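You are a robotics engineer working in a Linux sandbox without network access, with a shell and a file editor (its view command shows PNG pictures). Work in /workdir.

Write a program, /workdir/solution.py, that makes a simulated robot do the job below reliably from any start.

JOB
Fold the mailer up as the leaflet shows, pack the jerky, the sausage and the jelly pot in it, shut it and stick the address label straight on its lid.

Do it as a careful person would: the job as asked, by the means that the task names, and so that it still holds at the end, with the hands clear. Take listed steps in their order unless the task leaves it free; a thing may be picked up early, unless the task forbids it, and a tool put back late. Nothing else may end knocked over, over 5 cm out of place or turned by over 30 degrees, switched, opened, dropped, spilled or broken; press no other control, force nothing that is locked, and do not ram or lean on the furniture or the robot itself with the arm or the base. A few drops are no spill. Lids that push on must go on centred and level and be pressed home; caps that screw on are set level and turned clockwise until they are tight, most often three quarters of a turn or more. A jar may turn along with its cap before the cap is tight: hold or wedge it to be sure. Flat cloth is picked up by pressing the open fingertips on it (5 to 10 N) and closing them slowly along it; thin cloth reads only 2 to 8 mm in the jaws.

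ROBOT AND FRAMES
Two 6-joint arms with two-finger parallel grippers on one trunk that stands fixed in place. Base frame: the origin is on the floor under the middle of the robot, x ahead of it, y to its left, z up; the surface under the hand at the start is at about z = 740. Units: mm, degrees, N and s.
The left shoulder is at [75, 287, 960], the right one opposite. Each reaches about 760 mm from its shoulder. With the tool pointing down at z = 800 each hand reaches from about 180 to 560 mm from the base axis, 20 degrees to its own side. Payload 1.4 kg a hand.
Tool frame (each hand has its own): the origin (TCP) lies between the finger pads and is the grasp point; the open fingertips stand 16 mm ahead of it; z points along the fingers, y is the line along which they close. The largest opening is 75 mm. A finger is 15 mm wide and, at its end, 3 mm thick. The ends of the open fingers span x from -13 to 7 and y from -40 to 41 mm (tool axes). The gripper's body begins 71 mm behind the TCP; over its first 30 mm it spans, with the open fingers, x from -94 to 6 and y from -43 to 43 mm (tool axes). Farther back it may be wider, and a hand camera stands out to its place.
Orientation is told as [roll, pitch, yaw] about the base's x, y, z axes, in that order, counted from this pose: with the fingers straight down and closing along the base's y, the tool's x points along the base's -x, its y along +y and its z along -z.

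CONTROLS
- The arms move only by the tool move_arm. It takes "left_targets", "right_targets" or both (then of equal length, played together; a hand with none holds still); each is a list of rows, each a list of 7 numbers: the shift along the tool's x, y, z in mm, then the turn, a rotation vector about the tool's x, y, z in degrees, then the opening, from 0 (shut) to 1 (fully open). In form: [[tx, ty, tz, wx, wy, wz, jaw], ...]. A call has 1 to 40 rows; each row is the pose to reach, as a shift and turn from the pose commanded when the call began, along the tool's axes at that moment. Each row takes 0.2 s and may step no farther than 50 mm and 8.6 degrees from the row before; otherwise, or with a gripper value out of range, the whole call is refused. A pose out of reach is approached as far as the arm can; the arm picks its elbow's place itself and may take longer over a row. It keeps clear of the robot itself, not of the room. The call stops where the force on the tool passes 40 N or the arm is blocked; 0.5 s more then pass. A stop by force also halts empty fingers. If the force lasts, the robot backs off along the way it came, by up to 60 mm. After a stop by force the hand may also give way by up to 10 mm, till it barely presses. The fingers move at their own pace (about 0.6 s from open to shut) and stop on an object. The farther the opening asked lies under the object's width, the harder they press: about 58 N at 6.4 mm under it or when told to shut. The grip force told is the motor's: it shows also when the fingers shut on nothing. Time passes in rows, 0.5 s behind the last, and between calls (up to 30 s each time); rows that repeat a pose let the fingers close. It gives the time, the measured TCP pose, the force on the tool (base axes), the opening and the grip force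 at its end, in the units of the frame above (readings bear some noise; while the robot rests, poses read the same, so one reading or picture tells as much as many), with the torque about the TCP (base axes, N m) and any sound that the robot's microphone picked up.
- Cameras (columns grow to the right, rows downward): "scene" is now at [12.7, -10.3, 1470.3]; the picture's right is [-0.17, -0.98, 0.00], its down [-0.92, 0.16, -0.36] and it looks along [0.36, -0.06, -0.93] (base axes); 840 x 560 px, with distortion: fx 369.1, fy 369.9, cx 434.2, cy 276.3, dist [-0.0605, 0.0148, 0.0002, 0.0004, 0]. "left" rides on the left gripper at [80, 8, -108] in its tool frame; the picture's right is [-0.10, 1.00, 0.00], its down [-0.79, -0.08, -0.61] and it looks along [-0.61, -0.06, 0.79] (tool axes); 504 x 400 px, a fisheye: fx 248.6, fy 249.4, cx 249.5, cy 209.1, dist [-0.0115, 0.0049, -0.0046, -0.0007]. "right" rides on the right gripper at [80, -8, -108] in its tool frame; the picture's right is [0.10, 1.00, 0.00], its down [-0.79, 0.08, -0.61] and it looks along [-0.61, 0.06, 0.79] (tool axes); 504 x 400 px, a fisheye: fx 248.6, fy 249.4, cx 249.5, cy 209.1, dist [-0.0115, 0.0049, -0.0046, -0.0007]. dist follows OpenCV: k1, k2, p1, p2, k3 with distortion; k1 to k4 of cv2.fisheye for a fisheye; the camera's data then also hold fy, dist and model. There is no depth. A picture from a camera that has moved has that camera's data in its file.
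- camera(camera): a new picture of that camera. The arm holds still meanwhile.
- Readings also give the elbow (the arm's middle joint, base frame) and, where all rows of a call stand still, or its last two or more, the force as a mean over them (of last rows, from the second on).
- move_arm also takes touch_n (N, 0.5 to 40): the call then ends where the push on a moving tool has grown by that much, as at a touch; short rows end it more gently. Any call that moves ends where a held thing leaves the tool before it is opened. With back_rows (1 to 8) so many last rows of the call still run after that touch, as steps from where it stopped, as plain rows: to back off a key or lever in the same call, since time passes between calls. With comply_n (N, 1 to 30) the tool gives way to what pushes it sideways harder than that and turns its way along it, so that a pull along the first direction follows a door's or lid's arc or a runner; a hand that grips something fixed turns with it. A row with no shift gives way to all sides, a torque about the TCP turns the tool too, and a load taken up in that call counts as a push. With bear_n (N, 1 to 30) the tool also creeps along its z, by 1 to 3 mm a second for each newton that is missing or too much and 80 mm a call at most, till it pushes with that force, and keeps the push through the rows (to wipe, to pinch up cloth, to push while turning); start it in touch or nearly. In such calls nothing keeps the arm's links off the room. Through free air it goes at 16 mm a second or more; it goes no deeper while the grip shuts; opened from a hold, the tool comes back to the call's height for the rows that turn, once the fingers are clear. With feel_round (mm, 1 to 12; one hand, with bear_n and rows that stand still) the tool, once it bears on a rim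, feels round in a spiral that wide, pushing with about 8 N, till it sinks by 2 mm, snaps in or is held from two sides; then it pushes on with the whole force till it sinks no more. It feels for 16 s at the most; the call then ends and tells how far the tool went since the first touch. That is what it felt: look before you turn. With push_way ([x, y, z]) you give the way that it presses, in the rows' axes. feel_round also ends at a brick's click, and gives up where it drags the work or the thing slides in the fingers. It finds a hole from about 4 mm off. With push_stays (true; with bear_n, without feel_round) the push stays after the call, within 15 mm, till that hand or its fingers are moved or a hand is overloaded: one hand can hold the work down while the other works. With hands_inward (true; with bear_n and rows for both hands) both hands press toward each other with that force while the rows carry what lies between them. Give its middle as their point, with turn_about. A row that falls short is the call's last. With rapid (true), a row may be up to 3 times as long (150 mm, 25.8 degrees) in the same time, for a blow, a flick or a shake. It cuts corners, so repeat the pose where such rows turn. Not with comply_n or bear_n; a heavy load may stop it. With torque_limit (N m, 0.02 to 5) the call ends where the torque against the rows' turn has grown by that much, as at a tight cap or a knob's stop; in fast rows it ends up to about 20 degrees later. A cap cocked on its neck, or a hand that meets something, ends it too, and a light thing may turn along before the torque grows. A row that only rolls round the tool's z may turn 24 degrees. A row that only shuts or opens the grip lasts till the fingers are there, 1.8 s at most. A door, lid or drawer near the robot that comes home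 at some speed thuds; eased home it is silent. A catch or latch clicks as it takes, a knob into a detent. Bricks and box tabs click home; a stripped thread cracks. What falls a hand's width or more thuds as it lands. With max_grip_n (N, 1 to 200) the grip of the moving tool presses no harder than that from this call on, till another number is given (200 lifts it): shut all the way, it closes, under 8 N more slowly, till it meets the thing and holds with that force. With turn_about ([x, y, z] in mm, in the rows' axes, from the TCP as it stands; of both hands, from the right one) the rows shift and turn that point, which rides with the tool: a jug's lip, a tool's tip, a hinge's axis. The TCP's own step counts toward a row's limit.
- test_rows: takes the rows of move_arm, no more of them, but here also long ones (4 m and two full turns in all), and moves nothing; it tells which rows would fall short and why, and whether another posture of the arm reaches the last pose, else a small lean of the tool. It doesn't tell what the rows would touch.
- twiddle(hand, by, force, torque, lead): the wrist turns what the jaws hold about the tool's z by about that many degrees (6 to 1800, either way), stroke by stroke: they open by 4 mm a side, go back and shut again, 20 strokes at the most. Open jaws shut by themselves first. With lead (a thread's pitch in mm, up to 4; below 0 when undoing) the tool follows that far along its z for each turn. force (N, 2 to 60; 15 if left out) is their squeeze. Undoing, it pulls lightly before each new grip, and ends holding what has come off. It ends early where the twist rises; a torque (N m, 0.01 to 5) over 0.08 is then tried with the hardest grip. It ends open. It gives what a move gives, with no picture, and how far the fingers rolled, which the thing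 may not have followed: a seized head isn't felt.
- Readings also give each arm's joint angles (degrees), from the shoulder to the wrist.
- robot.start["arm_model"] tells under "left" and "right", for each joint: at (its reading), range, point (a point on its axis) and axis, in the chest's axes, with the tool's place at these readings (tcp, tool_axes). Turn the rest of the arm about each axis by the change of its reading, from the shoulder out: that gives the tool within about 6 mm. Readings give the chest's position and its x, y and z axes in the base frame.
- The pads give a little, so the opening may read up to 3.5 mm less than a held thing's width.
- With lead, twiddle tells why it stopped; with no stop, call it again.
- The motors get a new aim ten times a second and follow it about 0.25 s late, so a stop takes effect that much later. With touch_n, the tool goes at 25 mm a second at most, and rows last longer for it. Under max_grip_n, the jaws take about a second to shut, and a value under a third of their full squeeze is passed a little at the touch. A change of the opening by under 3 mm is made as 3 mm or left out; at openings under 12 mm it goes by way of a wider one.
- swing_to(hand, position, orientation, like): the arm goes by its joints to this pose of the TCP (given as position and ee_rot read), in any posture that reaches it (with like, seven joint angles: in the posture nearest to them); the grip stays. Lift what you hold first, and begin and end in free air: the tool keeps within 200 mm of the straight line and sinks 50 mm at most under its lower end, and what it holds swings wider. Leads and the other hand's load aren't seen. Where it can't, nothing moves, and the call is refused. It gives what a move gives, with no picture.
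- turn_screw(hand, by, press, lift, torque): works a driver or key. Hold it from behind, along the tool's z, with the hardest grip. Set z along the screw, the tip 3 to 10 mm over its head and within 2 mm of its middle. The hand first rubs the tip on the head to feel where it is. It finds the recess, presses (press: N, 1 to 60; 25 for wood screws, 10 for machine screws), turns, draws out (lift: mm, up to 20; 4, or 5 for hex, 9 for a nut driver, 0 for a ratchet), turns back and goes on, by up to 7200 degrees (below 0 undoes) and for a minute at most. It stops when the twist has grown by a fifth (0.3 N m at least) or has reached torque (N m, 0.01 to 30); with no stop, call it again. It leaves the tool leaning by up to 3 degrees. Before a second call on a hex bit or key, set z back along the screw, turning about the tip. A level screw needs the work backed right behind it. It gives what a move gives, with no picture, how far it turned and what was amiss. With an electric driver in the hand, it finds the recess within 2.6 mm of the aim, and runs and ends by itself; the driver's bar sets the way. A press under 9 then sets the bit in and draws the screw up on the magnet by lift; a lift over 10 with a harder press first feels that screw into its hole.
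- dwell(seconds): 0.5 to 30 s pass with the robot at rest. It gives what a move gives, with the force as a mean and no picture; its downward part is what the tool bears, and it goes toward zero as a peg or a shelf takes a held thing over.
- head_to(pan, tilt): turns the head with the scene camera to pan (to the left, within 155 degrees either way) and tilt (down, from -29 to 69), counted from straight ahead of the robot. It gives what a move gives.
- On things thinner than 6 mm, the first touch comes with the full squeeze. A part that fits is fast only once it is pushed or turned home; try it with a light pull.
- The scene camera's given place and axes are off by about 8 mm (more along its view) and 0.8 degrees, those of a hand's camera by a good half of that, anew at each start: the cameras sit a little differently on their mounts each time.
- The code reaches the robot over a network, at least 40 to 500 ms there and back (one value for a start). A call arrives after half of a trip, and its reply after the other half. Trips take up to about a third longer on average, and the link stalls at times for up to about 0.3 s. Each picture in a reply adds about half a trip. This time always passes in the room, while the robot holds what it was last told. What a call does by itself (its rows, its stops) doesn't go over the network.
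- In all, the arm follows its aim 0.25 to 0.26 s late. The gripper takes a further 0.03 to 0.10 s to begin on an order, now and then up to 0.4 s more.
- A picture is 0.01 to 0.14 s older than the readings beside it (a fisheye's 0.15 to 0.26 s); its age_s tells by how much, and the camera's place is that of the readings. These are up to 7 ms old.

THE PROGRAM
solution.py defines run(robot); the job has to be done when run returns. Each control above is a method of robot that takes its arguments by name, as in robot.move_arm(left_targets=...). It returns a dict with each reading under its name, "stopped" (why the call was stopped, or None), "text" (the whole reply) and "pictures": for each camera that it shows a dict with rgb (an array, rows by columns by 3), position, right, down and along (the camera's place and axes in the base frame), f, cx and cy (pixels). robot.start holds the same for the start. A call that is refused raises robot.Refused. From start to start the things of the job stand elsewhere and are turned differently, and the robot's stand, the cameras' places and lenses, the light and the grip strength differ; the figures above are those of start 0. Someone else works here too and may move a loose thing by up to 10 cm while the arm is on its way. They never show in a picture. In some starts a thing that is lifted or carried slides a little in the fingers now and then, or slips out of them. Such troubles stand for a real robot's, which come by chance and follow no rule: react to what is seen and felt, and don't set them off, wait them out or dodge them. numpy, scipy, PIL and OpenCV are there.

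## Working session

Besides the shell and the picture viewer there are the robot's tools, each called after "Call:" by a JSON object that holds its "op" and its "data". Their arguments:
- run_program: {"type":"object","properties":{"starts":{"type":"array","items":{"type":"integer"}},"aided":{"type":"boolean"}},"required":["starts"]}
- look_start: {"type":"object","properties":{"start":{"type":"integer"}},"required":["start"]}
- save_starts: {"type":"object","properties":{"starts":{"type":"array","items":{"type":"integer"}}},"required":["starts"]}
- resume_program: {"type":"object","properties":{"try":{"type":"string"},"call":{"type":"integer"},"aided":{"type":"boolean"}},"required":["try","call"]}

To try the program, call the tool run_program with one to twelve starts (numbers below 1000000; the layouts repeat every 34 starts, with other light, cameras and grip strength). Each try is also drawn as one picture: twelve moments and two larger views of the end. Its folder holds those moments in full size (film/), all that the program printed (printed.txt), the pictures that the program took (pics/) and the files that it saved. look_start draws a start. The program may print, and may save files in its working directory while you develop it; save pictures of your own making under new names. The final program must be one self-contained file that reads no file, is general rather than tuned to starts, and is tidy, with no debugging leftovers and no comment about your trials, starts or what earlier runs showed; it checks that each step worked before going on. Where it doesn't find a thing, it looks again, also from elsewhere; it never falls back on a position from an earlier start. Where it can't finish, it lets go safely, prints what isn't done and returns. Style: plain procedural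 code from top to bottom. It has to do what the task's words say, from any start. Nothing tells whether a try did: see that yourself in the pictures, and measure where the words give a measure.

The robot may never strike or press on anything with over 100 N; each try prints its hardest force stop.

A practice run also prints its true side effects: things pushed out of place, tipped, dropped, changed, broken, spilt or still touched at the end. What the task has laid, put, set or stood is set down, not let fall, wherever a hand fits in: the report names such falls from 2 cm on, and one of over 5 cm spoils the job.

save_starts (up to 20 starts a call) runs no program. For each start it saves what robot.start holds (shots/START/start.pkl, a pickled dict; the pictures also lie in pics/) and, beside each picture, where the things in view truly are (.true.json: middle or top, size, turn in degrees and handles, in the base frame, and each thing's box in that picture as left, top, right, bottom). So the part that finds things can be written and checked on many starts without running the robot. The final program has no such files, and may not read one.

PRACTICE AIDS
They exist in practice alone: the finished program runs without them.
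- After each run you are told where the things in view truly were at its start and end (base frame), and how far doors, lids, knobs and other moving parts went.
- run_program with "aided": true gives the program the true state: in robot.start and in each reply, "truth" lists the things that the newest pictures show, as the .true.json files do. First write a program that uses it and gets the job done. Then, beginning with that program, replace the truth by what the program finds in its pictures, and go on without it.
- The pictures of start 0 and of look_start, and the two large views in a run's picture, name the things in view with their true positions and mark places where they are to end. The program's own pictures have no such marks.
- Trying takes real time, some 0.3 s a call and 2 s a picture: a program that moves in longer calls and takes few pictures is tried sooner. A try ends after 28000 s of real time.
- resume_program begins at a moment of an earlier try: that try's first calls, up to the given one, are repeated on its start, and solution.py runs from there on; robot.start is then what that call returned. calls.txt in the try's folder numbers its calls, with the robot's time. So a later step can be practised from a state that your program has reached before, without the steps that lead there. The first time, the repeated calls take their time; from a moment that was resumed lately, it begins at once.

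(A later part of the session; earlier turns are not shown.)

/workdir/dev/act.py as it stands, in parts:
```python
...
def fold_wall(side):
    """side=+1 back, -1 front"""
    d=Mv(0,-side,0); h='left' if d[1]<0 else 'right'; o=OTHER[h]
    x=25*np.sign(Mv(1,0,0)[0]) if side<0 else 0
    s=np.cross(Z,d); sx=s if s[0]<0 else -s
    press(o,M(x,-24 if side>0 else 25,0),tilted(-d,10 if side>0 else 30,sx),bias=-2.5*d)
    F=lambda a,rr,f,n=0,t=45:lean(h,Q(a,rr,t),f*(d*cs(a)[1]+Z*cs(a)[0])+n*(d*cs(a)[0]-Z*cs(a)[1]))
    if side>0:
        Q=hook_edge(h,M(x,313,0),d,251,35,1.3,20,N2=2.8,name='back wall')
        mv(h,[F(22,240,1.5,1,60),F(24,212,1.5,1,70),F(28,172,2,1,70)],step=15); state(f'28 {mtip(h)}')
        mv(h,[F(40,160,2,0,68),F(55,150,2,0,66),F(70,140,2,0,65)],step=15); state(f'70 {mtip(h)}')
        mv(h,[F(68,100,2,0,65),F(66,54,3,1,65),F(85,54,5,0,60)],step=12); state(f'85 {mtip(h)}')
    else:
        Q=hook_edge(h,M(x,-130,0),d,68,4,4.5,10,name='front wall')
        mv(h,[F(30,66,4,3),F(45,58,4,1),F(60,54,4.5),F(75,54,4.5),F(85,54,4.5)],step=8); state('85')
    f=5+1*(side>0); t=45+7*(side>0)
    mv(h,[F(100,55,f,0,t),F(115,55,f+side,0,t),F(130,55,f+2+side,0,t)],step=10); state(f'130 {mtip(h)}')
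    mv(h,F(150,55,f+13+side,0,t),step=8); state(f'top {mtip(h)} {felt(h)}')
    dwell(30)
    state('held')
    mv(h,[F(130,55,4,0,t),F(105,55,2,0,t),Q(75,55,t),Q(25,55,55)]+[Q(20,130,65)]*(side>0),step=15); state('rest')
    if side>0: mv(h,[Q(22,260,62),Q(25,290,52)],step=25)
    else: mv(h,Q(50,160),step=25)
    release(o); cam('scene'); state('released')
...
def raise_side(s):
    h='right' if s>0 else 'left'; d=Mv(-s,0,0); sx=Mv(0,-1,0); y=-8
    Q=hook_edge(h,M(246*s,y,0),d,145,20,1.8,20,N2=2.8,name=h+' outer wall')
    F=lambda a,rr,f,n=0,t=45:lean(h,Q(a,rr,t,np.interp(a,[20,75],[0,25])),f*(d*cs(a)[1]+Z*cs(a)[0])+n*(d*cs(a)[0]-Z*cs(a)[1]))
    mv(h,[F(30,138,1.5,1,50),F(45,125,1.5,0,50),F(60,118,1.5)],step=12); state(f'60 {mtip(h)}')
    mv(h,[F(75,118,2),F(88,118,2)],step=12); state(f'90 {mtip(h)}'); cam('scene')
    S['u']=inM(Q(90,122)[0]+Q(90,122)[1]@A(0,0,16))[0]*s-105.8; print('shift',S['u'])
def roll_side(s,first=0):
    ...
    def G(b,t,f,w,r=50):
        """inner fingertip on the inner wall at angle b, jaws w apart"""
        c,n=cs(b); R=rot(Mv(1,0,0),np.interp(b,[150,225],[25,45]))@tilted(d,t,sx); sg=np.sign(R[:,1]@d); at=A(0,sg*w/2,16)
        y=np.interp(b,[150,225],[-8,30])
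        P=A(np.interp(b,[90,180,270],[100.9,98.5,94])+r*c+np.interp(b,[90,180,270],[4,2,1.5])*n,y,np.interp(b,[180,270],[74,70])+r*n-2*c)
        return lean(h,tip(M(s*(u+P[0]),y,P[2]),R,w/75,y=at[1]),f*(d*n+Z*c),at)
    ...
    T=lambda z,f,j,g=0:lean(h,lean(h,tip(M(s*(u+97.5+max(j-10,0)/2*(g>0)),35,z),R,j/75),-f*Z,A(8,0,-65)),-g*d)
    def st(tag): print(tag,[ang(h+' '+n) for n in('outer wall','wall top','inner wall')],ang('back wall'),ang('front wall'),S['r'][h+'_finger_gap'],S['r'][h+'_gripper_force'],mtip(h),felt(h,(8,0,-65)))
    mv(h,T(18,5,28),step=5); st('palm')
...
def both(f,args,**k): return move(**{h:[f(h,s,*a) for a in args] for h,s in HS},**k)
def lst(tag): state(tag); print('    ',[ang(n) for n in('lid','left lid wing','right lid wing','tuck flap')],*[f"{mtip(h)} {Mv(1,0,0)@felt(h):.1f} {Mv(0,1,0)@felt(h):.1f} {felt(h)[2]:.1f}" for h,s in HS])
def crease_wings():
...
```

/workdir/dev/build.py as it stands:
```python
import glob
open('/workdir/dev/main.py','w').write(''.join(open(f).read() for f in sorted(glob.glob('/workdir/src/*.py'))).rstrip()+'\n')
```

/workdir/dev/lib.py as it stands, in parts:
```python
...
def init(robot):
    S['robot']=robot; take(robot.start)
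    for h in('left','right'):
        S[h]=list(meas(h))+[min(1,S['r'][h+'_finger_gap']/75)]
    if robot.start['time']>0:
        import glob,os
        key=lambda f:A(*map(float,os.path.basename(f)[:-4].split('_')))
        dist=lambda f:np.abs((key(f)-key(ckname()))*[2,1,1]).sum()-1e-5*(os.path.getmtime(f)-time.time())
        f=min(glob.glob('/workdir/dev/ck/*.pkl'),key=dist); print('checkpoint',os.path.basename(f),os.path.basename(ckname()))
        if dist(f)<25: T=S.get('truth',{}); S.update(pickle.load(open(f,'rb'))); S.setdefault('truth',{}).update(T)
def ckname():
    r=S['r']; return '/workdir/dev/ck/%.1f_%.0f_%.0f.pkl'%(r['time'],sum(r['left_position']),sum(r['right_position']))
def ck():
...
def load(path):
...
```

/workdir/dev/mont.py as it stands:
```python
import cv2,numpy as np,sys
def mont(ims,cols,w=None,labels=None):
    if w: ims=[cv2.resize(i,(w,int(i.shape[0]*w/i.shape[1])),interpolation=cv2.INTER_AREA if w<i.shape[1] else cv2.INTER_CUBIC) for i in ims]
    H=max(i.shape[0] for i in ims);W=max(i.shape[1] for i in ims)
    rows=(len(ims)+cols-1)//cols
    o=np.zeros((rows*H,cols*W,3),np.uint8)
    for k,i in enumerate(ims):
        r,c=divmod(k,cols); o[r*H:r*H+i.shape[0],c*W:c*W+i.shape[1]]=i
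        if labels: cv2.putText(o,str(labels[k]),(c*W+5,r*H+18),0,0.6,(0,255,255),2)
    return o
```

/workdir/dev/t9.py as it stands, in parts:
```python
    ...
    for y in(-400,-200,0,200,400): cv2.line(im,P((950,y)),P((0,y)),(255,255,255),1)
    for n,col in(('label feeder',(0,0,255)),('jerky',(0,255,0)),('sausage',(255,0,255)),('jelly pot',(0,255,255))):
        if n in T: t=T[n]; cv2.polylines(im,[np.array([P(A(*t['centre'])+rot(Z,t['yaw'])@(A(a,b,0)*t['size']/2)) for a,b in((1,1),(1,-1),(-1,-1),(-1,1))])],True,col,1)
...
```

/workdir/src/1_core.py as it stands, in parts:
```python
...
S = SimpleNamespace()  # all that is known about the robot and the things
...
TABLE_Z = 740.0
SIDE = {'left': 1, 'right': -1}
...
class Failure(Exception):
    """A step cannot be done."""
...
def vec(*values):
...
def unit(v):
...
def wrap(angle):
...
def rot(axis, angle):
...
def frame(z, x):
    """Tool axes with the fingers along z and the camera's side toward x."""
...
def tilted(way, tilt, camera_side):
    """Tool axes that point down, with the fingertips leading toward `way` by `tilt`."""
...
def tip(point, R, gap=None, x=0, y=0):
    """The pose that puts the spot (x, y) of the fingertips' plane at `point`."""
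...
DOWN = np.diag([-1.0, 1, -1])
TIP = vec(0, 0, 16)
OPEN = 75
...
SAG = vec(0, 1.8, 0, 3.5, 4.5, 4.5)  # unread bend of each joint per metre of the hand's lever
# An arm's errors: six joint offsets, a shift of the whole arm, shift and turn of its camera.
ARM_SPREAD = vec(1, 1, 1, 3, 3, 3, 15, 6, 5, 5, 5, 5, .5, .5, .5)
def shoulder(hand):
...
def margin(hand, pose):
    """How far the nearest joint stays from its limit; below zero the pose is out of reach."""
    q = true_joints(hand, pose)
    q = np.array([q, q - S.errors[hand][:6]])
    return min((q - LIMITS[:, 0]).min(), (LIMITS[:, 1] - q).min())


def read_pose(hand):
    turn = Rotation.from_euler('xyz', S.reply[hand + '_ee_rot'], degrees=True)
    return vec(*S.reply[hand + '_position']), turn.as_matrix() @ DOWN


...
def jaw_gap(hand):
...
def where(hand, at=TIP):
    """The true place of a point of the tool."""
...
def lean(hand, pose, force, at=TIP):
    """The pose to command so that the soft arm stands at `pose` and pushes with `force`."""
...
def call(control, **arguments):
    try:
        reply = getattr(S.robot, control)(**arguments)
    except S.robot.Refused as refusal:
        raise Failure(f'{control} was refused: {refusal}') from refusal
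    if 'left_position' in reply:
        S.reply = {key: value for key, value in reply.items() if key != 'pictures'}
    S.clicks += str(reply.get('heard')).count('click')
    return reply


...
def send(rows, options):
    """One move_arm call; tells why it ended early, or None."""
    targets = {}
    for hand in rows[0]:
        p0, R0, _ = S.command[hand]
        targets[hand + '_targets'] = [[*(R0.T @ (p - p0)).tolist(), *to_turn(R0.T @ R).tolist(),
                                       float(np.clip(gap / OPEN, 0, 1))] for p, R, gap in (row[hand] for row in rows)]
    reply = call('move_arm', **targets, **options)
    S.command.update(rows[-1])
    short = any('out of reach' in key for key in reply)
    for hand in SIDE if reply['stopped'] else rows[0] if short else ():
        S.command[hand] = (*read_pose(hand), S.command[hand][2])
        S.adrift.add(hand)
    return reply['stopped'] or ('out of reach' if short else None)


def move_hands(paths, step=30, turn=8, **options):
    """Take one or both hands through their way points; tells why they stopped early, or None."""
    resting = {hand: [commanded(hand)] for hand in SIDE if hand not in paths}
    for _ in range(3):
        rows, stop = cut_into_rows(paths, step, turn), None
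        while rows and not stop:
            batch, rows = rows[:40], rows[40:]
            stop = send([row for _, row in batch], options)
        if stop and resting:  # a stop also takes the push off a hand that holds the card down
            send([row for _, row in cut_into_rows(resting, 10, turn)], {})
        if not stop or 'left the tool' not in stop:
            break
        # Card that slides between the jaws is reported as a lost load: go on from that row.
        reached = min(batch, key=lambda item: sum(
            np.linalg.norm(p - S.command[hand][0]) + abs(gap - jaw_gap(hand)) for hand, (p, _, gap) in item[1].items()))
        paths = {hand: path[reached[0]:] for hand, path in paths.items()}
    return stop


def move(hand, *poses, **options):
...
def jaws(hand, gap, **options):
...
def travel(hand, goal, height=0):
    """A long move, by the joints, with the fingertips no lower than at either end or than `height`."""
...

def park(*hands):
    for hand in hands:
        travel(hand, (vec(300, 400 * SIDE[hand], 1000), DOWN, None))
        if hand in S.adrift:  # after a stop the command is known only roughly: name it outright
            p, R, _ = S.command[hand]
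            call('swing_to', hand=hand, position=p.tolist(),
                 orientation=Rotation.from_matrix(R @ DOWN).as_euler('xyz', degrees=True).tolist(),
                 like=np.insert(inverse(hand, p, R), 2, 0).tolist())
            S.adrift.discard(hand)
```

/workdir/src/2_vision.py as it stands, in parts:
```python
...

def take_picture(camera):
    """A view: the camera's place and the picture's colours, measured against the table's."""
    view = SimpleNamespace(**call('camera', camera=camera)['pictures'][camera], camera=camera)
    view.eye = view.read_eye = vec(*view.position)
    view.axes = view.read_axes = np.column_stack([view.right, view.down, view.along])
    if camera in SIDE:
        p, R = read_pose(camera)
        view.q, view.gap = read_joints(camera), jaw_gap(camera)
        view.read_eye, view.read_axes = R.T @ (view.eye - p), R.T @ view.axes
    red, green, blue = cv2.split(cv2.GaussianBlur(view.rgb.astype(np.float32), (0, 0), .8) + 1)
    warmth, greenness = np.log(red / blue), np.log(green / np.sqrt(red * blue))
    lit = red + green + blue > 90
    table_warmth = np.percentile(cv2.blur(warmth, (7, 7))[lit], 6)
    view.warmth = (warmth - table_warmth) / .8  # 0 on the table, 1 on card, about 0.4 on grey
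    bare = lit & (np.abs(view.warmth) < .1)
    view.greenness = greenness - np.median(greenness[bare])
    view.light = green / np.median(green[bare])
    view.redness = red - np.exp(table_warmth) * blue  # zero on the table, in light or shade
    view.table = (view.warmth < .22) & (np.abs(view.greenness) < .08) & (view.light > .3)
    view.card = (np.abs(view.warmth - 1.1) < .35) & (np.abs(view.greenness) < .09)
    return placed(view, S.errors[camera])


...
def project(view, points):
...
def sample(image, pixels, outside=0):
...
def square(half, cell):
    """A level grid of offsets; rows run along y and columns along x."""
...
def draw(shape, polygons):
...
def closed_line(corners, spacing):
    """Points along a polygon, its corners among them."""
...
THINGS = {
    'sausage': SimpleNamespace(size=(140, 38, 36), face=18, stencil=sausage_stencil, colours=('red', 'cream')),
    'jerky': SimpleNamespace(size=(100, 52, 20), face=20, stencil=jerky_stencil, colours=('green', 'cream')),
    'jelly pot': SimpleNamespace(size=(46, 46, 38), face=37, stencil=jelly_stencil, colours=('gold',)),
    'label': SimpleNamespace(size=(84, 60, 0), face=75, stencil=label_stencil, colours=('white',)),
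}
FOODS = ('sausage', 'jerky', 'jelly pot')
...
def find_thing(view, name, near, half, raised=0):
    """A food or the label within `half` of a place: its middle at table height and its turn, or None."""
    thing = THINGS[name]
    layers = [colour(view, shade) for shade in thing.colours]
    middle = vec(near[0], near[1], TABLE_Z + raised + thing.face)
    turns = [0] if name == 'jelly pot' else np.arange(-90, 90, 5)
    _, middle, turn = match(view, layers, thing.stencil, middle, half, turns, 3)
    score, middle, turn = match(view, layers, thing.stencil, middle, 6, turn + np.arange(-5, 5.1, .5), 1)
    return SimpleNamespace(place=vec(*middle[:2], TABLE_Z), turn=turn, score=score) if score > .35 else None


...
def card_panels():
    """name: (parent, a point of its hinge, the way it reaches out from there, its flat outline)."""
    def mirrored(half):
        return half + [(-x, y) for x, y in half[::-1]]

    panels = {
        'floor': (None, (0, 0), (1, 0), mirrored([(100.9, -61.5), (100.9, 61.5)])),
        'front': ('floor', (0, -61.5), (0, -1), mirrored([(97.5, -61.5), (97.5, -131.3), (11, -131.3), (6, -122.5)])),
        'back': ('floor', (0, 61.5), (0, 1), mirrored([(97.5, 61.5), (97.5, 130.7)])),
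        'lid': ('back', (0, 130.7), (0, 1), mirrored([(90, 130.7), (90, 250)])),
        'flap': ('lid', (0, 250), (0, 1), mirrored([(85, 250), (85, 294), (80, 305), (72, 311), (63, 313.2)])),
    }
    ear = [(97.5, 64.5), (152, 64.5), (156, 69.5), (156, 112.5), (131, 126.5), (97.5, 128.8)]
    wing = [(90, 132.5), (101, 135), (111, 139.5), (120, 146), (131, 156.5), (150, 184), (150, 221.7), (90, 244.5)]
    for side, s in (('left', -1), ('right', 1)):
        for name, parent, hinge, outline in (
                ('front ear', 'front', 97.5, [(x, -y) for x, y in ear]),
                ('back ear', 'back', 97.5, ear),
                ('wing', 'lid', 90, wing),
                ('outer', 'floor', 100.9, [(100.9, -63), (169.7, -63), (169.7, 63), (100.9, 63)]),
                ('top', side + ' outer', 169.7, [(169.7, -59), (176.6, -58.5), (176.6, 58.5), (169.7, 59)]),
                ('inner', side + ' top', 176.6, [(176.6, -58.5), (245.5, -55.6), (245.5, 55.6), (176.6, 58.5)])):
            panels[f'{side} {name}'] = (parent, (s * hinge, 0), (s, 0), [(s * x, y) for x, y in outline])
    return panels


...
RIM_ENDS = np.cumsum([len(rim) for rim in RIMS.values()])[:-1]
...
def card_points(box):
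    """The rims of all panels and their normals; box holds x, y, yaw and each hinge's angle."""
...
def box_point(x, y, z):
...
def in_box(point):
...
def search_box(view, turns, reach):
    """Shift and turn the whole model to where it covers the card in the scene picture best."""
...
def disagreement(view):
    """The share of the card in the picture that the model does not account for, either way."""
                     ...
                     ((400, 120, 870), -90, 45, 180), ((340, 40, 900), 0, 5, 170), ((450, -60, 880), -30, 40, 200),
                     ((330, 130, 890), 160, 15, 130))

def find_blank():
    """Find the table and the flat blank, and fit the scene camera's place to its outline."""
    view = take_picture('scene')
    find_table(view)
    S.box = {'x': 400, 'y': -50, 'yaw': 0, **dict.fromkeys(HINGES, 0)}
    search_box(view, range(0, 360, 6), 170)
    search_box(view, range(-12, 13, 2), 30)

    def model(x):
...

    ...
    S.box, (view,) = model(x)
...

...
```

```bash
        f=find_thing(v,n,(450,-400) if n=='label' else (450,250),330); t=T.get('address label' if n=='label' else n)
        o+=f" | {n[:4]} "+(f"{f.score:.2f}" if f else '-')
        if f and t:
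            e=rot(Z,m['yaw'])@in_box(f.place)+vec(*m['centre'])-t['centre']; o+=f" {e[0]:.0f},{e[1]:.0f},{wrap(2*(f.turn-t['yaw']-90*(n=='label')-S.box['yaw']+m['yaw']))/2*(n!='jelly pot'):.0f}"
    print(o)
E
python dev/t11.py
```

```text
[30, 48, 61, 43, 22, 52, 7]
[30, 48, 61, 43, 22, 52, 7]
0 1.2s n203 d0.000 [6.1 4.1 0.5] T140,560,-720 | saus 0.76 -0,3,-0 | jerk 0.62 -2,-2,0 | jell 0.95 -2,-1,0 | labe 0.65 3,-2,1
1 1.1s n243 d0.000 [ 0.3 -1.2  0.3] T220,505,-480 | saus 0.83 -2,4,0 | jerk 0.62 -3,0,0 | jell 0.92 -3,-0,-0 | labe 0.39 183,-210,-45
2 1.1s n161 d0.000 [-4.3 -6.1 -0. ] T195,595,-605 | saus 0.82 2,3,-0 | jerk 0.59 -2,-3,-2 | jell - | labe 0.79 -1,-2,-0
3 1.1s n242 d0.000 [ 5.4 -1.2  0.9] T190,510,-765 | saus 0.86 1,1,1 | jerk 0.63 -2,1,-0 | jell 0.93 -2,-1,-0 | labe 0.78 -2,-1,-1
4 1.2s n241 d0.000 [ 6.9  4.2 -1. ] T200,665,-640 | saus 0.35 -0,5,1 | jerk 0.64 -5,-1,1 | jell 0.95 -4,-1,-0 | labe 0.80 3,-1,1
5 1.2s n211 d0.015 [ 6.1 -8.6 -0.1] T235,592,-620 | saus 0.71 -2,4,-1 | jerk 0.63 -3,1,-0 | jell 0.94 -6,-1,0 | labe 0.85 0,-1,1
6 1.2s n144 d0.000 [  5.4 -16.7  -1.4] T280,535,-600 | saus 0.45 -2,4,4 | jerk - | jell 0.43 -9,8,0 | labe 0.68 -0,1,0
7 1.1s n174 d0.000 [ 0.4  0.  -0.8] T205,555,-630 | saus 0.70 8,6,-0 | jerk 0.70 0,2,-1 | jell 0.94 1,1,-0 | labe 0.71 -1,-1,-2
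8 1.1s n166 d0.000 [15.5 -4.4 -1.1] T245,565,-620 | saus 0.78 2,2,1 | jerk 0.60 -6,4,1 | jell 0.93 -6,-1,-0 | labe 0.70 2,-1,0
9 1.1s n0 d0.199 [-71.6 -24.4 111.6] T195,685,-615 | saus 0.77 487,-443,69 | jerk 0.69 769,-333,67 | jell 0.95 753,-605,-0 | labe 0.68 -267,336,67
10 1.1s n217 d0.000 [-5.3  0.3 -0.5] T195,610,-685 | saus 0.66 -3,4,0 | jerk - | jell 0.96 -4,-1,-0 | labe 0.86 1,-4,1
11 1.1s n275 d0.000 [-0.9  6.1 -0.3] T220,650,-630 | saus 0.65 1,4,1 | jerk 0.62 -3,-1,0 | jell 0.95 -5,-2,-0 | labe 0.82 1,-2,-0
12 1.2s n178 d0.001 [ 0.6  5.2 -0.4] T265,555,-590 | saus 0.66 -0,1,-1 | jerk 0.61 -4,2,-0 | jell 0.95 -3,2,-0 | labe 0.57 -2,0,-2
13 1.2s n220 d0.002 [-13.5  -5.1  -0.8] T210,560,-775 | saus 0.77 -1,9,-0 | jerk 0.64 -3,3,0 | jell 0.96 -4,1,-0 | labe 0.80 2,-3,0
14 1.2s n202 d0.001 [10.4 -1.3 -0.3] T200,635,-495 | saus 0.79 2,2,1 | jerk 0.56 -2,-1,-1 | jell 0.93 -0,0,-0 | labe 0.69 -2,-1,-0
15 1.2s n223 d0.004 [5.7 1.1 0.4] T230,560,-795 | saus 0.62 0,1,-1 | jerk 0.35 -2,5,1 | jell 0.95 -3,0,0 | labe 0.76 -0,-1,0
16 1.2s n201 d0.000 [-5.4  0.4 -0.1] T320,560,-615 | saus 0.73 -3,4,-0 | jerk 0.57 -6,2,0 | jell 0.92 -4,1,-0 | labe 0.38 1,4,-5
17 1.2s n272 d0.000 [2.1 3.1 0.2] T275,655,-635 | saus 0.84 -1,0,1 | jerk - | jell 0.41 -5,3,0 | labe 0.75 4,-2,1
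18 1.2s n204 d0.000 [ 5.1 -8.1  1.1] T200,490,-704 | saus 0.85 -1,-0,0 | jerk 0.69 -4,-1,-1 | jell 0.93 -3,-0,0 | labe 0.69 -1,-3,-1
19 1.2s n217 d0.002 [-8.6 -4.8 -0.8] T185,500,-690 | saus - | jerk 0.73 -3,1,1 | jell 0.95 -3,1,-0 | labe 0.63 5,-0,0
20 1.2s n192 d0.000 [ 4.6 -3.2  0.7] T225,610,-620 | saus 0.75 2,7,-1 | jerk 0.62 -1,-0,-0 | jell 0.92 -0,1,-0 | labe 0.70 -0,-1,-1
21 1.1s n238 d0.000 [10.6  9.6 -0. ] T210,570,-710 | saus 0.79 1,2,0 | jerk - | jell 0.94 -2,-1,-0 | labe 0.74 1,-2,-1
22 1.2s n170 d0.000 [2.8 3.9 0.2] T280,580,-600 | saus 0.41 6,14,-0 | jerk 0.53 -1,1,-1 | jell 0.43 -4,4,0 | labe 0.72 -1,-2,-0
23 1.2s n260 d0.000 [ 3.1 -1.  -0.1] T275,635,-645 | saus 0.70 3,4,0 | jerk - | jell 0.96 -2,1,0 | labe 0.85 1,-3,1
24 1.2s n203 d0.018 [ 5.3 -6.5 -0.3] T200,500,-700 | saus 0.84 -3,0,1 | jerk 0.69 -7,3,1 | jell 0.93 -6,2,-0 | labe 0.64 1,-2,-0
25 1.2s n159 d0.000 [ 11.9 -11.8   0.6] T230,475,-545 | saus 0.80 2,1,-0 | jerk - | jell 0.93 -3,-3,0 | labe 0.44 198,-121,63
26 1.2s n200 d0.003 [3.  3.  0.2] T235,660,-575 | saus 0.77 1,1,1 | jerk - | jell 0.92 -4,-2,0 | labe 0.71 1,-1,-0
27 1.1s n170 d0.003 [ 3.4 -3.8  0.2] T230,650,-615 | saus 0.68 4,4,-1 | jerk 0.51 -1,-2,-1 | jell 0.91 -0,-3,0 | labe 0.54 -356,-328,10
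28 1.1s n175 d0.000 [11.2  3.4 -0.8] T205,550,-552 | saus 0.79 -4,0,0 | jerk 0.69 -5,-2,-0 | jell - | labe 0.50 1,-0,-1
29 1.1s n193 d0.000 [-0.7 -7.1 -0.2] T230,655,-480 | saus - | jerk - | jell 0.95 -5,-0,0 | labe 0.48 -28,-270,-31
30 1.1s n260 d0.000 [ 1.7 -4.4 -0.4] T195,636,-625 | saus - | jerk 0.67 -4,-0,0 | jell 0.95 -4,-1,-0 | labe 0.88 -1,-1,-0
31 1.1s n251 d0.001 [-3.2  8.7  0.6] T315,725,-570 | saus 0.72 4,2,-0 | jerk 0.69 3,2,-0 | jell 0.92 1,1,0 | labe 0.88 -4,-2,-0
32 1.1s n203 d0.000 [17.9  0.2 -0.2] T245,595,-705 | saus - | jerk 0.68 -1,1,0 | jell 0.95 -3,-1,0 | labe 0.60 -428,34,26
33 1.1s n158 d0.000 [ 1.7  2.7 -0.1] T200,655,-575 | saus 0.80 4,2,0 | jerk 0.49 1,-1,0 | jell 0.96 1,0,-0 | labe 0.46 155,-90,-3
```

```bash
cd /workdir; python - <<'E'
s=open('src/2_vision.py').read()
s=s.replace("""    search_box(view, range(0, 360, 6), 170)
    search_box(view, range(-12, 13, 2), 30)
""","""    for turns, reach in ((range(0, 360, 10), 170), (range(0, 360, 6), 60), (range(-12, 13, 2), 30)):
        search_box(view, turns, reach)
""")
s=s.replace("((330, 130, 890), 160, 15, 130))","((350, 130, 890), 160, 10, 130))")
s=s.replace("""    return SimpleNamespace(place=vec(*middle[:2], TABLE_Z), turn=turn, score=score) if score > .35 else None""",
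"""    found = SimpleNamespace(place=vec(*middle[:2], TABLE_Z), turn=turn, score=score)
    return found if score > (.55 if name == 'label' else .4) else None""")
open('src/2_vision.py','w').write(s)
s=open('src/1_core.py').read()
s=s.replace("""        travel(hand, (vec(300, 400 * SIDE[hand], 1000), DOWN, None))""","""        travel(hand, tip(vec(330, 380 * SIDE[hand], 950), frame(-Z, vec(-.2, SIDE[hand], 0))))""")
s=s.replace('''def park(*hands):
''','''def park(*hands):
    """Put the hands aside, where their cameras see the middle of the table."""
''')
s=s.replace('''def read_pose(hand):''','''def ease(hand, pose):
    """The lesser of the joints' margin and the hand's room from the shelf that carries the arms."""
    x, y, z = (pose[0] + HAND_BALLS[:, :3] @ pose[1].T).T
    outside = np.linalg.norm(np.clip([x - 160, np.abs(y) - 410, np.abs(z - 867) - 27], 0, None), axis=0)
    return min(margin(hand, pose), (outside - HAND_BALLS[:, 3]).min() - 15)


def read_pose(hand):''')
s=s.replace('''# An arm's errors''','''HAND_BALLS = vec([90, 0, -118, 26], [-44, 0, -115, 32], [-44, 0, -170, 34], [-80, 0, -80, 18],
                 [-25, 45, -82, 16], [-25, -45, -82, 16])  # x, y, z and radius in the tool's frame
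# An arm's errors''')
open('src/1_core.py','w').write(s)
E
cat > src/3_room.py <<'E'
# ---------------------------------------------------------------- finding and carrying the foods

GRIP_FORCE = 8
GRIP_HEIGHT = {'sausage': 9, 'jerky': 7, 'jelly pot': 14}  # of the fingertips over the thing's foot
MAP_CORNER, MAP_CELL, MAP_SHAPE = vec(0, -900), 4, (450, 250)


def locate(name):
    """Find a food or the label anywhere on the table, from more than one side if need be."""
    hand = 'right' if name == 'label' else 'left'
    s, best = SIDE[hand], None
    for camera, spot in (('scene', None), (hand, None), (hand, (400, 330)), (hand, (400, 130)), (hand, (330, 480))):
        if spot:
            travel(hand, tip(vec(spot[0], s * spot[1], 960), DOWN, OPEN))
        found = find_thing(take_picture(camera), name, (450, s * 270), 380)
        if found and (not best or found.score > best.score):
            best = found
        if best and best.score > .58:
            break
    if not best:
        raise Failure(f'the {name} was not found')
    S.things[name] = best
    return best


def rectangle(place, turn, length, width):
    corners = vec([1, 1, 0], [-1, 1, 0], [-1, -1, 0], [1, -1, 0]) * (length / 2, width / 2, 0)
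    return place + corners @ rot(Z, turn).T


def footprint(name):
    return rectangle(S.things[name].place, S.things[name].turn, *THINGS[name].size[:2])


def label_way():
    """The direction from the label's free end, which faces the robot, into the feeder."""
    way = rot(Z, S.things['label'].turn) @ X
    return way * np.sign(way[0])


def feeder_outline():
    label = S.things['label']
    return closed_line(rectangle(label.place + 42 * label_way(), label.turn, 120, 120), 10)


def room_from(polygons):
    """A function that tells how far points on the table lie from the nearest of these polygons."""
    taken = draw(MAP_SHAPE, [(polygon[:, :2] - MAP_CORNER) / MAP_CELL for polygon in polygons])
    distance = cv2.distanceTransform(1 - taken, cv2.DIST_L2, 5).clip(0, 100) * MAP_CELL
    return lambda points: sample(distance, (points[..., :2] - MAP_CORNER) / MAP_CELL)


def room_from_others(name):
    return room_from([footprint(other) for other in FOODS if other != name and other not in S.packed])


def holding_pose(name, place, R, lift=0):
    return tip(place + Z * (GRIP_HEIGHT[name] + lift), R)


def can_set(name, place, R):
    return all(ease('left', holding_pose(name, place, R, lift)) > 4 for lift in (0, 45, 90))


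def grasps(name, tilts):
    """Tool axes with which the left hand can take a food where it lies, the best first."""
    thing, room, options = S.things[name], room_from_others(name), []
    reach = THINGS[name].size[1] / 2 + 14
    for turn in range(0, 360, 20) if name == 'jelly pot' else (thing.turn, thing.turn + 180):
        way = rot(Z, turn) @ X
        fingers = thing.place + vec([7, reach, 0], [7, -reach, 0], [-20, reach, 0], [-20, -reach, 0]) @ frame(-Z, way).T
        for tilt in tilts:
            R = tilted(-way, tilt, way)
            if can_set(name, thing.place, R):
                joints = min(20, margin('left', holding_pose(name, thing.place, R)))
                options.append((abs(tilt) - joints - 4 * min(12, room(fingers).min()), R))
    return [R for _, R in sorted(options, key=lambda option: option[0])]


def rake_in(name):
    """Draw a food that no grasp reaches toward the middle of the left arm's range."""
    thing = S.things[name]
    way = unit(vec(450, 380, TABLE_Z) - thing.place)
    behind = thing.place + way * (((footprint(name) - thing.place) @ way).min() - 14) + 10 * Z
    outward = unit((thing.place - shoulder('left')) * (1, 1, 0))
    R = max((tilted(outward, tilt, -outward) for tilt in range(-30, 51, 10)),
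            key=lambda axes: min(20, ease('left', tip(behind, axes)), ease('left', tip(behind + 60 * Z, axes))) - axes[2, 2])
    travel('left', tip(behind + 60 * Z, R, 25), 100)
    move('left', tip(behind, R), tip(behind + 85 * way, R), tip(behind + 75 * way + 70 * Z, R), step=10)


def pick(name, plan):
    """Take a food with the left hand. plan() gives the tool axes to use and what else goes with them."""
    width = THINGS[name].size[1]
    for _ in range(5):
        choice = plan()
        if not choice:
            return None
        R, place = choice[0], S.things[name].place
        travel('left', (*holding_pose(name, place, R, 60)[:2], min(OPEN, width + 22)), 100)
        seen = find_thing(take_picture('left'), name, place, 130)
        if not seen:
            park('left')
            locate(name)
            continue
        turned = 0 if name == 'jelly pot' else wrap(2 * (seen.turn - S.things[name].turn)) / 2
        S.things[name] = seen
        if np.linalg.norm(seen.place - place) > 15 or abs(turned) > 8:
            continue
        R = rot(Z, turned) @ R
        over, down = (holding_pose(name, seen.place, R, lift) for lift in (40, 0))
        move('left', over)
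        trail = (where('left') - over[0] - R @ TIP) * (1, 1, 0)
        move('left', (down[0] - .7 * trail, R, None), step=12)
        if where('left')[2] < TABLE_Z + GRIP_HEIGHT[name] + 7:
            jaws('left', 0, max_grip_n=GRIP_FORCE)
            if abs(jaw_gap('left') - width) < 9:
                move('left', holding_pose(name, seen.place, R, 48), step=15)
                if holds(name):
                    return rot(Z, -turned) @ R, *choice[1:]
            jaws('left', min(OPEN, width + 22))
        move('left', holding_pose(name, seen.place, R, 90))
        park('left')
        locate(name)
    raise Failure(f'the {name} could not be picked up')


def holds(name):
    return abs(jaw_gap('left') - THINGS[name].size[1]) < 12


def free_spot(name, keep_out):
    """A grasp for a food and the handiest place outside `keep_out` where that grasp can set it."""
    thing, others = S.things[name], room_from_others(name)
    outline = closed_line(footprint(name), 15) - thing.place
    places = vec(450, 450, TABLE_Z) + square(260, 13).reshape(-1, 3)
    options = []
    for turn in [0] if name == 'jelly pot' else np.arange(0, 180, 15):
        points = places[:, None] + outline @ rot(Z, turn).T
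        on_table = (points[..., 0].min(1) > S.table.front + 8) & (points[..., 1].max(1) < S.table.left - 12) & \
                   (points[..., 0].max(1) < S.table.back - 15)
        room = np.minimum(keep_out(points).min(1) - 12, others(points).min(1) - 30)
        cost = np.abs(np.hypot(*(places - shoulder('left'))[:, :2].T) - 350).clip(110) - 3 * room.clip(0, 12) + \
            .15 * np.linalg.norm(places - thing.place, axis=1)
        options += [(cost[i], places[i], turn) for i in np.flatnonzero(on_table & (room > 0))]
    ways = grasps(name, (0, 10, 20, 30, 40, 50, -10, -20, -30))
    for _, place, turn in sorted(options, key=lambda option: option[0])[:150]:
        for R in ways[:12]:
            for spin in (0, 30, -30, 60, -60, 90, -90) if name == 'jelly pot' else (turn, turn + 180):
                if can_set(name, place, rot(Z, spin) @ R):
                    return R, place, spin
    return None


def set_aside(name, keep_out):
    """Move a food to a free place within easy reach."""
    choice = pick(name, lambda: free_spot(name, keep_out))
    if choice:
        R, place, spin = choice
        R = rot(Z, spin) @ R
        travel('left', holding_pose(name, place, R, 48))
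        if holds(name):
            move('left', holding_pose(name, place, R, 12), holding_pose(name, place, R), step=10)
        jaws('left', min(OPEN, THINGS[name].size[1] + 20))
        move('left', holding_pose(name, place, R, 90))
    else:
        rake_in(name)
    park('left')
    locate(name)


# ---------------------------------------------------------------- making room and laying out the blank

BLANK_MIDDLE = vec(0, 45, 0)
BLANK_RADIUS = 280


def choose_spots():
    """Where the floor is to lie for the walls, for the right side and for the rest: clear of the feeder."""
    x = max(385, S.table.front + 80)
    dx, y = (feeder_outline() - (x, 0, 0))[:, :2].T

    def clear_of_disc(radius):
        return np.max(y + np.sqrt((radius ** 2 - dx ** 2).clip(0)), where=np.abs(dx) < radius, initial=-999)

    def clear_of_hook(reach):
        return np.max(y + reach + 140, where=(dx > -70) & (dx < 150), initial=-999)

    walls = max(-30, clear_of_disc(BLANK_RADIUS + 12) - BLANK_MIDDLE[1], clear_of_disc(265), clear_of_hook(131))
    rest = max(-30, np.max(y + 250, where=np.abs(dx) < 200, initial=-999))
    S.spots = {'walls': (x, walls, 0), 'right': (x, max(walls, clear_of_hook(247)), -90), 'rest': (x, rest, -90)}


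def blank_route():
    """Poses of the blank from where it lies to its place for the walls: first shifted, then turned."""
    x, y, yaw = S.spots['walls']
    start, goal = box_point(*BLANK_MIDDLE), vec(x, y, TABLE_Z) + BLANK_MIDDLE
    corner = vec(start[0], goal[1], TABLE_Z) if goal[1] > start[1] else vec(goal[0], start[1], TABLE_Z)
    corner = (start + goal) / 4 + corner / 2
    turn = wrap(yaw - S.box['yaw'])
    route = [(middle, S.box['yaw']) for a, b in ((start, corner), (corner, goal))
             for middle in np.linspace(a, b, int(np.linalg.norm(b - a) / 20) + 1, endpoint=False)]
    return route + [(goal, S.box['yaw'] + part) for part in np.linspace(0, turn, int(abs(turn) / 6) + 2)]


def work_area():
    """Room from all that the card and the hands will sweep on the table."""
    boxes = []
    for middle, yaw in blank_route():
        x, y, _ = middle - rot(Z, yaw) @ BLANK_MIDDLE
        boxes.append({**S.box, 'x': x, 'y': y, 'yaw': yaw})
    for x, y, yaw in np.linspace(S.spots['walls'], S.spots['right'], 13):
        boxes.append({**S.box, 'x': x, 'y': y, 'yaw': yaw, 'back': 90, 'front': 90})
    x, y, _ = S.spots['walls']
    hooks = [rectangle(vec(x + 42, y + 225, 0), 0, 150, 450), rectangle(vec(x + 35, S.spots['rest'][1] + 190, 0), 0, 150, 380)]
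    return room_from(hooks + [rim for box in boxes for rim in np.split(card_points(box)[0], RIM_ENDS)])


def make_room():
    """Move the foods that lie where the mailer is to be folded."""
    locate('label')
    choose_spots()
    for name in FOODS:
        locate(name)
    for _ in range(9):
        keep_out = work_area()
        in_the_way = [name for name in FOODS if keep_out(closed_line(footprint(name), 10)).min() < 4]
        if not in_the_way:
            return
        set_aside(next((name for name in in_the_way if free_spot(name, keep_out)), in_the_way[0]), keep_out)
    raise Failure('the foods could not be moved out of the way')


def drag_blank():
    """Press two fingertips on the blank and take it as far along its route as one hand can."""
    route, options = blank_route(), []
    for hand in SIDE:
        for heading in range(0, 360, 20):
            for tilt in (0, 15, 30):
                poses = []
                for middle, yaw in route:
                    way = rot(Z, heading + yaw) @ X
                    pose = tip(middle + 3 * Z, tilted(-way, tilt, way), OPEN, x=6 * (tilt > 0))
                    if min(ease(hand, pose), ease(hand, (pose[0] + 60 * Z, pose[1]))) < 12:
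                        break
                    poses.append(pose)
                if poses:
                    options.append((len(poses) - tilt / 20 + min(30, ease(hand, poses[-1])) / 40, hand, poses))
    if not options:
        raise Failure('the blank lies out of reach')
    _, hand, poses = max(options, key=lambda option: option[0])
    p, R, _ = poses[0]
    travel(hand, (p + 60 * Z, R, OPEN), 100)
    look(hand)
    if np.linalg.norm(box_point(*BLANK_MIDDLE) - route[0][0]) < 10:
        move(hand, (p + 10 * Z, R, None), lean(hand, poses[0], -8 * Z), step=12)
        pushes = [lean(hand, b, -8 * Z + 3.5 * (b[0] + b[1] @ TIP - a[0] - a[1] @ TIP) / 20) for a, b in zip(poses, poses[1:])]
        move(hand, *pushes, lean(hand, poses[-1], -8 * Z), step=15, turn=7)
        R = poses[-1][1]
        move(hand, tip(where(hand) + 5 * Z, R), tip(where(hand) + 100 * Z, R), step=15)
        middle, yaw = route[len(poses) - 1]
        S.box['x'], S.box['y'], _ = middle - rot(Z, yaw) @ BLANK_MIDDLE
        S.box['yaw'] = wrap(yaw)
    park(hand)
    look('left', 'right')


def is_at(spot, slack=15, turn=4):
    x, y, yaw = S.spots[spot]
    return np.hypot(S.box['x'] - x, S.box['y'] - y) < slack and abs(wrap(S.box['yaw'] - yaw)) < turn


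def lay_out_blank():
    """Bring the blank in front of the robot, its lid to the left."""
    for _ in range(8):
        if is_at('walls'):
            return
        drag_blank()
    raise Failure('the blank could not be laid out')


E
cat > src/9_run.py <<'E'
# ---------------------------------------------------------------- the job

STEPS = (
    ('finding the blank', calibrate),
    ('making room', make_room),
    ('laying out the blank', lay_out_blank),
)


def begin(robot):
    S.robot, S.reply = robot, robot.start
    S.command = {hand: (*read_pose(hand), min(OPEN, jaw_gap(hand))) for hand in SIDE}
    S.errors = {'scene': np.zeros(6), 'left': np.zeros(15), 'right': np.zeros(15)}
    S.adrift, S.things, S.packed, S.clicks = set(SIDE), {}, [], 0
E
cat > dev/harness.py <<'E'
import sys,os,glob,pickle,time,traceback; sys.path.insert(0,'/workdir/dev')
import numpy as np, cv2, main
from main import *
np.set_printoptions(precision=1,suppress=True,linewidth=200)
SH={'front':('front wall','F'),'back':('back wall','B'),'lid':('lid','lid'),'flap':('tuck flap','tf')}
for s in('left','right'):
    for a,b,c in(('front ear','front ear','fe'),('back ear','back ear','be'),('wing','lid wing','w'),('outer','outer wall','o'),('top','wall top','t'),('inner','inner wall','i')): SH[f'{s} {a}']=(f'{s} {b}',s[0]+c)
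H=SimpleNamespace(n=0,truth={},now={},last={},verbose=0,dump=0,k=0)
def tang(n):
    t=H.now.get('mailer '+SH[n][0]); return t['now'] if t else None
def changes():
    o=[]; m=H.now.get('mailer')
    if m:
        v=(*m['centre'],m['yaw'],m['tilt'])
        if np.abs(np.subtract(v,H.last.get('M',0))).max()>1.5: H.last['M']=v; o.append('M%.0f,%.0f,%.0f y%.0f t%.0f'%(v[0],v[1],v[2]-741,v[3],v[4]))
    for n in SH:
        a=tang(n)
        if a is not None and abs(a-H.last.get(n,0))>1.4: H.last[n]=a; o.append(f'{SH[n][1]}={a:.0f}')
    for n in FOODS+('address label','label feeder'):
        t=H.now.get(n)
        if t:
            v=(*t['centre'],t['yaw'],t['tilt'])
            if np.abs(np.subtract(v,H.last.get(n,0))).max()>2: H.last[n]=v; o.append(n[:5]+'%.0f,%.0f,%.0f y%.0f t%.0f'%(v[0],v[1],v[2]-740,v[3],v[4]))
    return ' '.join(o)
def caller():
    f=[x for x in traceback.extract_stack() if x.filename.endswith('main.py') and x.name not in('call','send','move','move_hands','jaws','dwell','take_picture','travel','park','look','<listcomp>')]
    return f'{f[-1].name}:{f[-1].lineno}' if f else ''
class Spy:
    def __init__(s,r): s.r=r; s.start=r.start; s.Refused=r.Refused
    def __getattr__(s,n):
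        def f(**k):
            r=getattr(s.r,n)(**k); H.n+=1
            if r.get('truth') is not None: H.now={t['name']:t for t in r['truth']}; H.truth.update(H.now)
            c=changes(); x=[f'{k}:{r[k]}'[:150] for k in r if 'out of reach' in k or k=='heard']+([f"STOP {r['stopped']}"[:110]] if r.get('stopped') else [])
            if (c and n!='camera') or x or (H.verbose and n=='move_arm'):
                hs=[h for h in SIDE if h+'_targets' in k]; old=S.reply; t=''
                if hs and hasattr(S,'box'):
                    S.reply=r; t=' '.join(f"{h[0]}{in_box(where(h)).round().astype(int)}g{jaw_gap(h):.0f}".replace('  ',' ') for h in hs); S.reply=old
                print(f"  {H.n} {caller()} {c}",t,*x)
            elif c: print(f"  {H.n} seen {c}")
            return r
        return f
def overlay(v):
    im=v.rgb[...,::-1].copy(); g=np.log(.45)/np.log(np.clip(np.median(im)/255,.1,.8)); im=(255*(im/255.)**min(1,g)).astype(np.uint8)
    im=cv2.resize(im,None,fx=2,fy=2,interpolation=cv2.INTER_CUBIC); uv=project(v,card_points(S.box)[0])*2+.5
    for p in np.split(uv,RIM_ENDS): cv2.polylines(im,[(p*16).astype(np.int32)],True,(0,255,0),1,cv2.LINE_AA,4)
    return im
_look=main.look
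def look(*a,**k):
    t0=time.process_time(); before=dict(S.box); V=_look(*a,**k); m=H.truth.get('mailer'); o=''
    if m:
        T={n:(H.truth.get('mailer '+SH[n][0]) or {}).get('now') for n in SH}
        o=f"err {S.box['x']-m['centre'][0]:.1f},{S.box['y']-m['centre'][1]:.1f},{wrap(S.box['yaw']-m['yaw']):.1f} "+' '.join(f"{SH[n][1]}={S.box[n]:.0f}/{T[n]:.0f}" for n in SH if T[n] is not None and (abs(S.box[n]-T[n])>3 or n.replace(' ','_') in k))
    else: o=f"{S.box['x']:.0f},{S.box['y']:.0f},{S.box['yaw']:.0f} "+' '.join(f"{SH[n][1]}={S.box[n]:.0f}" for n in SH if abs(S.box[n]-before[n])>3)
    print(f"  {H.n} LOOK {caller()} d{disagreement(V[0]):.3f} {time.process_time()-t0:.1f}s",o)
    if H.dump: pickle.dump(dict(before=before,after=dict(S.box),a=a,k=k,table=S.table,truth=dict(H.truth),views=[{x:y for x,y in vars(v).items() if not(isinstance(y,np.ndarray) and y.ndim==2 and y.size>9)} for v in V]),open(f'look{H.n:04d}.pkl','wb'))
    return V
main.look=look
_ft=main.find_thing
def find_thing(view,name,*a,**k):
    f=_ft(view,name,*a,**k); t=H.now.get('address label' if name=='label' else name)
    print(f"  {H.n} find {name} {view.camera}",f and f"{f.score:.2f} "+(f"err {(f.place-t['centre'])[:2]} {wrap(2*(f.turn-t['yaw']-90*(name=='label')))/2*(name!='jelly pot'):.0f}" if t else f"{f.place[:2]} {f.turn}")); return f
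main.find_thing=find_thing
def key(r): return vec(r['time'],sum(r['left_position']),sum(r['right_position']),sum(r['left_ee_rot']),sum(r['right_ee_rot']))
def drive(robot,stop=99,verbose=0,dump=1,steps=None,after=None):
    begin(Spy(robot)); k=0; out=sys.stdout; t00=time.time(); log=[]
    if robot.start['time']>0:
        d=lambda f:np.abs((vec(*map(float,os.path.basename(f)[:-4].split('_')))-key(robot.start))*[.5,3,3,3,3]).sum()-1e-5*(os.path.getmtime(f)-time.time())
        f=min(glob.glob('/workdir/dev/ck2/*.pkl'),key=d); a,b=pickle.load(open(f,'rb')); vars(S).update(a); vars(H).update(b); k=H.k; print('checkpoint',round(d(f),1),k,H.n)
    H.verbose=verbose; H.dump=dump; steps=steps or main.STEPS
    sys.stdout=open('log.txt','w')
    try:
        for i in range(k,len(steps)+1):
            H.k=i
            if i: pickle.dump(({k:v for k,v in vars(S).items() if k not in('robot','reply')},vars(H)),open('/workdir/dev/ck2/%.1f_%.1f_%.1f_%.1f_%.1f.pkl'%tuple(key(S.reply)),'wb'))
            log.append(f'{i}@{H.n}')
            if i>=min(stop,len(steps)): break
            print(f"== {i} {steps[i][0]} call {H.n} t{S.reply['time']:.0f} real {time.time()-t00:.0f}"); steps[i][1]()
        if after: after()
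    except Failure as e: print('FAILURE',e); log.append(f'FAILURE {e}')
    except Exception: traceback.print_exc(file=sys.stdout); log.append(traceback.format_exc()[-500:])
    finally: sys.stdout.close(); sys.stdout=out
    print(*log,f'real {time.time()-t00:.0f}s')
E
mkdir -p dev/ck2; python dev/build.py; cat > dev/t12.py <<'E'
import sys; sys.path.insert(0,'/workdir/dev')
from main import *
import main,pickle,glob,json,time
np.set_printoptions(precision=0,suppress=True,linewidth=200)
class Rb:
    Refused=KeyError
    def camera(s,camera): return s.r
S.robot=Rb(); S.clicks=0; S.packed=[]; ims=[]
for s in range(34):
    S.errors={'scene':np.zeros(6),'left':np.zeros(15),'right':np.zeros(15)}
    st=pickle.load(open(f'shots/{s}/start.pkl','rb')); T={}
    for f in glob.glob(f'shots/{s}/pics/*.true.json'):
        for t in json.load(open(f))['things']: T[t['name']]=t
    S.robot.r=st; r=find_blank(); t0=time.time()
    S.things={n:SimpleNamespace(place=vec(*T[k]['centre'][:2],740),turn=T[k]['yaw']+90*(n=='label')) for n,k in zip(THINGS,FOODS+('address label',))}
    choose_spots(); ko=work_area(); o=f"{s} {bool(r)} "+' '.join(f"{v[1]:.0f}" for v in S.spots.values())+f" x{S.spots['rest'][0]:.0f} "
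    G=vec(500,0,740)+square(700,5); im=np.dstack([(ko(G)>0)*120+60]*3).astype(np.uint8); px=lambda P:((P[:,:2]-G[0,0,:2])/5).astype(np.int32)
    t=S.table; cv2.polylines(im,[px(vec([t.front,t.left],[t.back,t.left],[t.back,t.right],[t.front,t.right]))],True,(255,0,0)); cv2.polylines(im,[px(feeder_outline())],True,(0,0,0))
    for n in FOODS: cv2.polylines(im,[px(footprint(n))],True,(0,0,255))
    for _ in range(4):
        way=[n for n in FOODS if ko(closed_line(footprint(n),10)).min()<4]
        if not way: break
        for n in way:
            c=free_spot(n,ko)
            if c: break
        if not c: o+=f' STUCK{way} '+str([len(grasps(n,(0,10,20,30,40,50,-10,-20,-30))) for n in way]); break
        o+=f" {n[:4]}{c[1][:2]}t{np.degrees(np.arcsin(-c[0][2,0])):.0f}"; S.things[n].place=c[1]; S.things[n].turn+=c[2]
    o+=' | pack '+' '.join(str(len(grasps(n,(0,10,20)))) for n in FOODS)
    for n in FOODS: cv2.fillPoly(im,[px(footprint(n))],(0,200,0))
    ims.append(np.ascontiguousarray(im.transpose(1,0,2)[::-1,::-1][80:230]))
    print(o,f'{time.time()-t0:.0f}s')
from mont import mont
cv2.imwrite('dev/a.png',mont(ims,6,281,[str(i) for i in range(34)]))
E
python dev/t12.py
```

```text
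0 True -30 -30 -30 x385  saus[281. 398.]t-0 jerk[411. 476.]t-0 jell[216. 515.]t-0 | pack 5 3 27 0s
1 True -30 -20 -30 x385  saus[294. 385.]t-0 jerk[567. 320.]t-10 jell[515. 463.]t-0 | pack 4 4 28 0s
2 True -30 47 -30 x385  saus[294. 385.]t-0 jerk[476. 476.]t40 | pack 3 3 28 0s
3 True -30 -18 -30 x385  saus[294. 385.]t-20 jerk[567. 320.]t10 jell[515. 463.]t-0 | pack 4 4 28 0s
4 True 10 126 -11 x385  saus[463. 515.]t-0 jerk[255. 489.]t-0 jell[333. 593.]t-0 | pack 3 2 35 0s
5 True -30 60 -30 x385  saus[294. 385.]t-0 jerk[346. 528.]t-0 jell[463. 476.]t-0 | pack 3 6 34 0s
6 True -30 66 -30 x385  saus[450. 476.]t-0 jerk[580. 385.]t30 | pack 3 1 0 0s
7 True -30 -4 -30 x385  saus[489. 463.]t-0 jerk[294. 359.]t-20 jell[346. 476.]t-0 | pack 3 6 35 0s
8 True -30 38 -30 x385  saus[294. 385.]t-0 jerk[476. 476.]t10 jell[359. 515.]t-0 | pack 4 3 34 0s
9 True 65 181 44 x385  saus[411. 593.]t-0 jerk[242. 463.]t-10 | pack 5 5 34 0s
10 True 45 159 44 x385  saus[268. 450.]t-0 jerk[437. 554.]t-0 jell[229. 567.]t-0 | pack 1 3 33 0s
11 True -17 99 -30 x385  jerk[307. 463.]t-0 jell[333. 593.]t-0 | pack 3 3 35 0s
12 True -30 24 -30 x385  saus[476. 476.]t-0 jerk[320. 476.]t40 jell[567. 320.]t-0 | pack 3 3 22 0s
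13 True -30 79 -30 x385  saus[398. 476.]t-0 jerk[255. 463.]t-0 jell[281. 346.]t-0 | pack 3 3 21 0s
14 True -22 94 -30 x385  saus[281. 424.]t-0 jerk[476. 502.]t-0 | pack 6 4 35 0s
15 True -30 71 -30 x385  saus[294. 398.]t-0 jerk[476. 476.]t-0 jell[359. 515.]t-0 | pack 3 3 34 0s
16 True -30 -25 -30 x400  saus[411. 476.]t-0 jell[567. 424.]t-10 | pack 3 1 10 0s
17 True -30 -30 3 x385  saus[346. 476.]t-0 jell[476. 476.]t-0 | pack 3 2 34 0s
18 True -30 -25 -30 x385  saus[294. 385.]t-0 jerk[567. 320.]t-0 jell[541. 437.]t-0 | pack 4 5 24 0s
19 True -30 -16 -30 x385  saus[489. 463.]t-0 jerk[294. 372.]t-0 jell[554. 307.]t-10 | pack 3 5 24 0s
20 True -30 39 -30 x385  saus[294. 385.]t-0 jerk[476. 489.]t20 jell[359. 528.]t-0 | pack 5 3 34 0s
21 True -30 29 -30 x385  saus[268. 424.]t-0 jerk[463. 476.]t-0 jell[567. 320.]t-0 | pack 3 3 22 0s
22 True -30 25 -30 x385  saus[398. 476.]t-0 jell[567. 294.]t-0 | pack 3 0 21 0s
23 True -22 94 -30 x385  saus[333. 502.]t-0 | pack 3 0 35 0s
24 True -30 -30 -30 x385  saus[294. 385.]t-0 jerk[554. 333.]t-0 jell[528. 450.]t-0 | pack 4 6 26 0s
25 True -30 -30 -30 x385  saus[294. 385.]t-0 jerk[606. 255.]t20 | pack 3 1 30 0s
26 True -22 94 -30 x385  saus[307. 437.]t-0 jerk[476. 489.]t-0 jell[372. 567.]t-0 | pack 3 3 34 0s
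27 True -21 95 -30 x385  saus[359. 476.]t-0 jell[385. 580.]t-0 | pack 3 1 34 0s
28 True -30 -0 -30 x385  saus[307. 437.]t-0 jerk[463. 489.]t-0 | pack 3 3 25 0s
29 True 40 156 32 x385  saus[450. 541.]t10 jerk[307. 554.]t10 | pack 3 3 27 0s
30 True -30 76 -30 x385  saus[476. 476.]t-0 jell[242. 541.]t-10 | pack 3 1 33 0s
31 True 47 163 26 x395  saus[398. 606.]t-0 jerk[567. 424.]t30 jell[463. 541.]t-0 | pack 3 0 33 0s
32 True -30 36 -30 x385  saus[463. 515.]t10 jerk[346. 476.]t-0 jell[294. 346.]t-0 | pack 6 3 25 0s
33 True -13 103 -30 x385  jerk[437. 489.]t-0 | pack 0 3 25 0s
```

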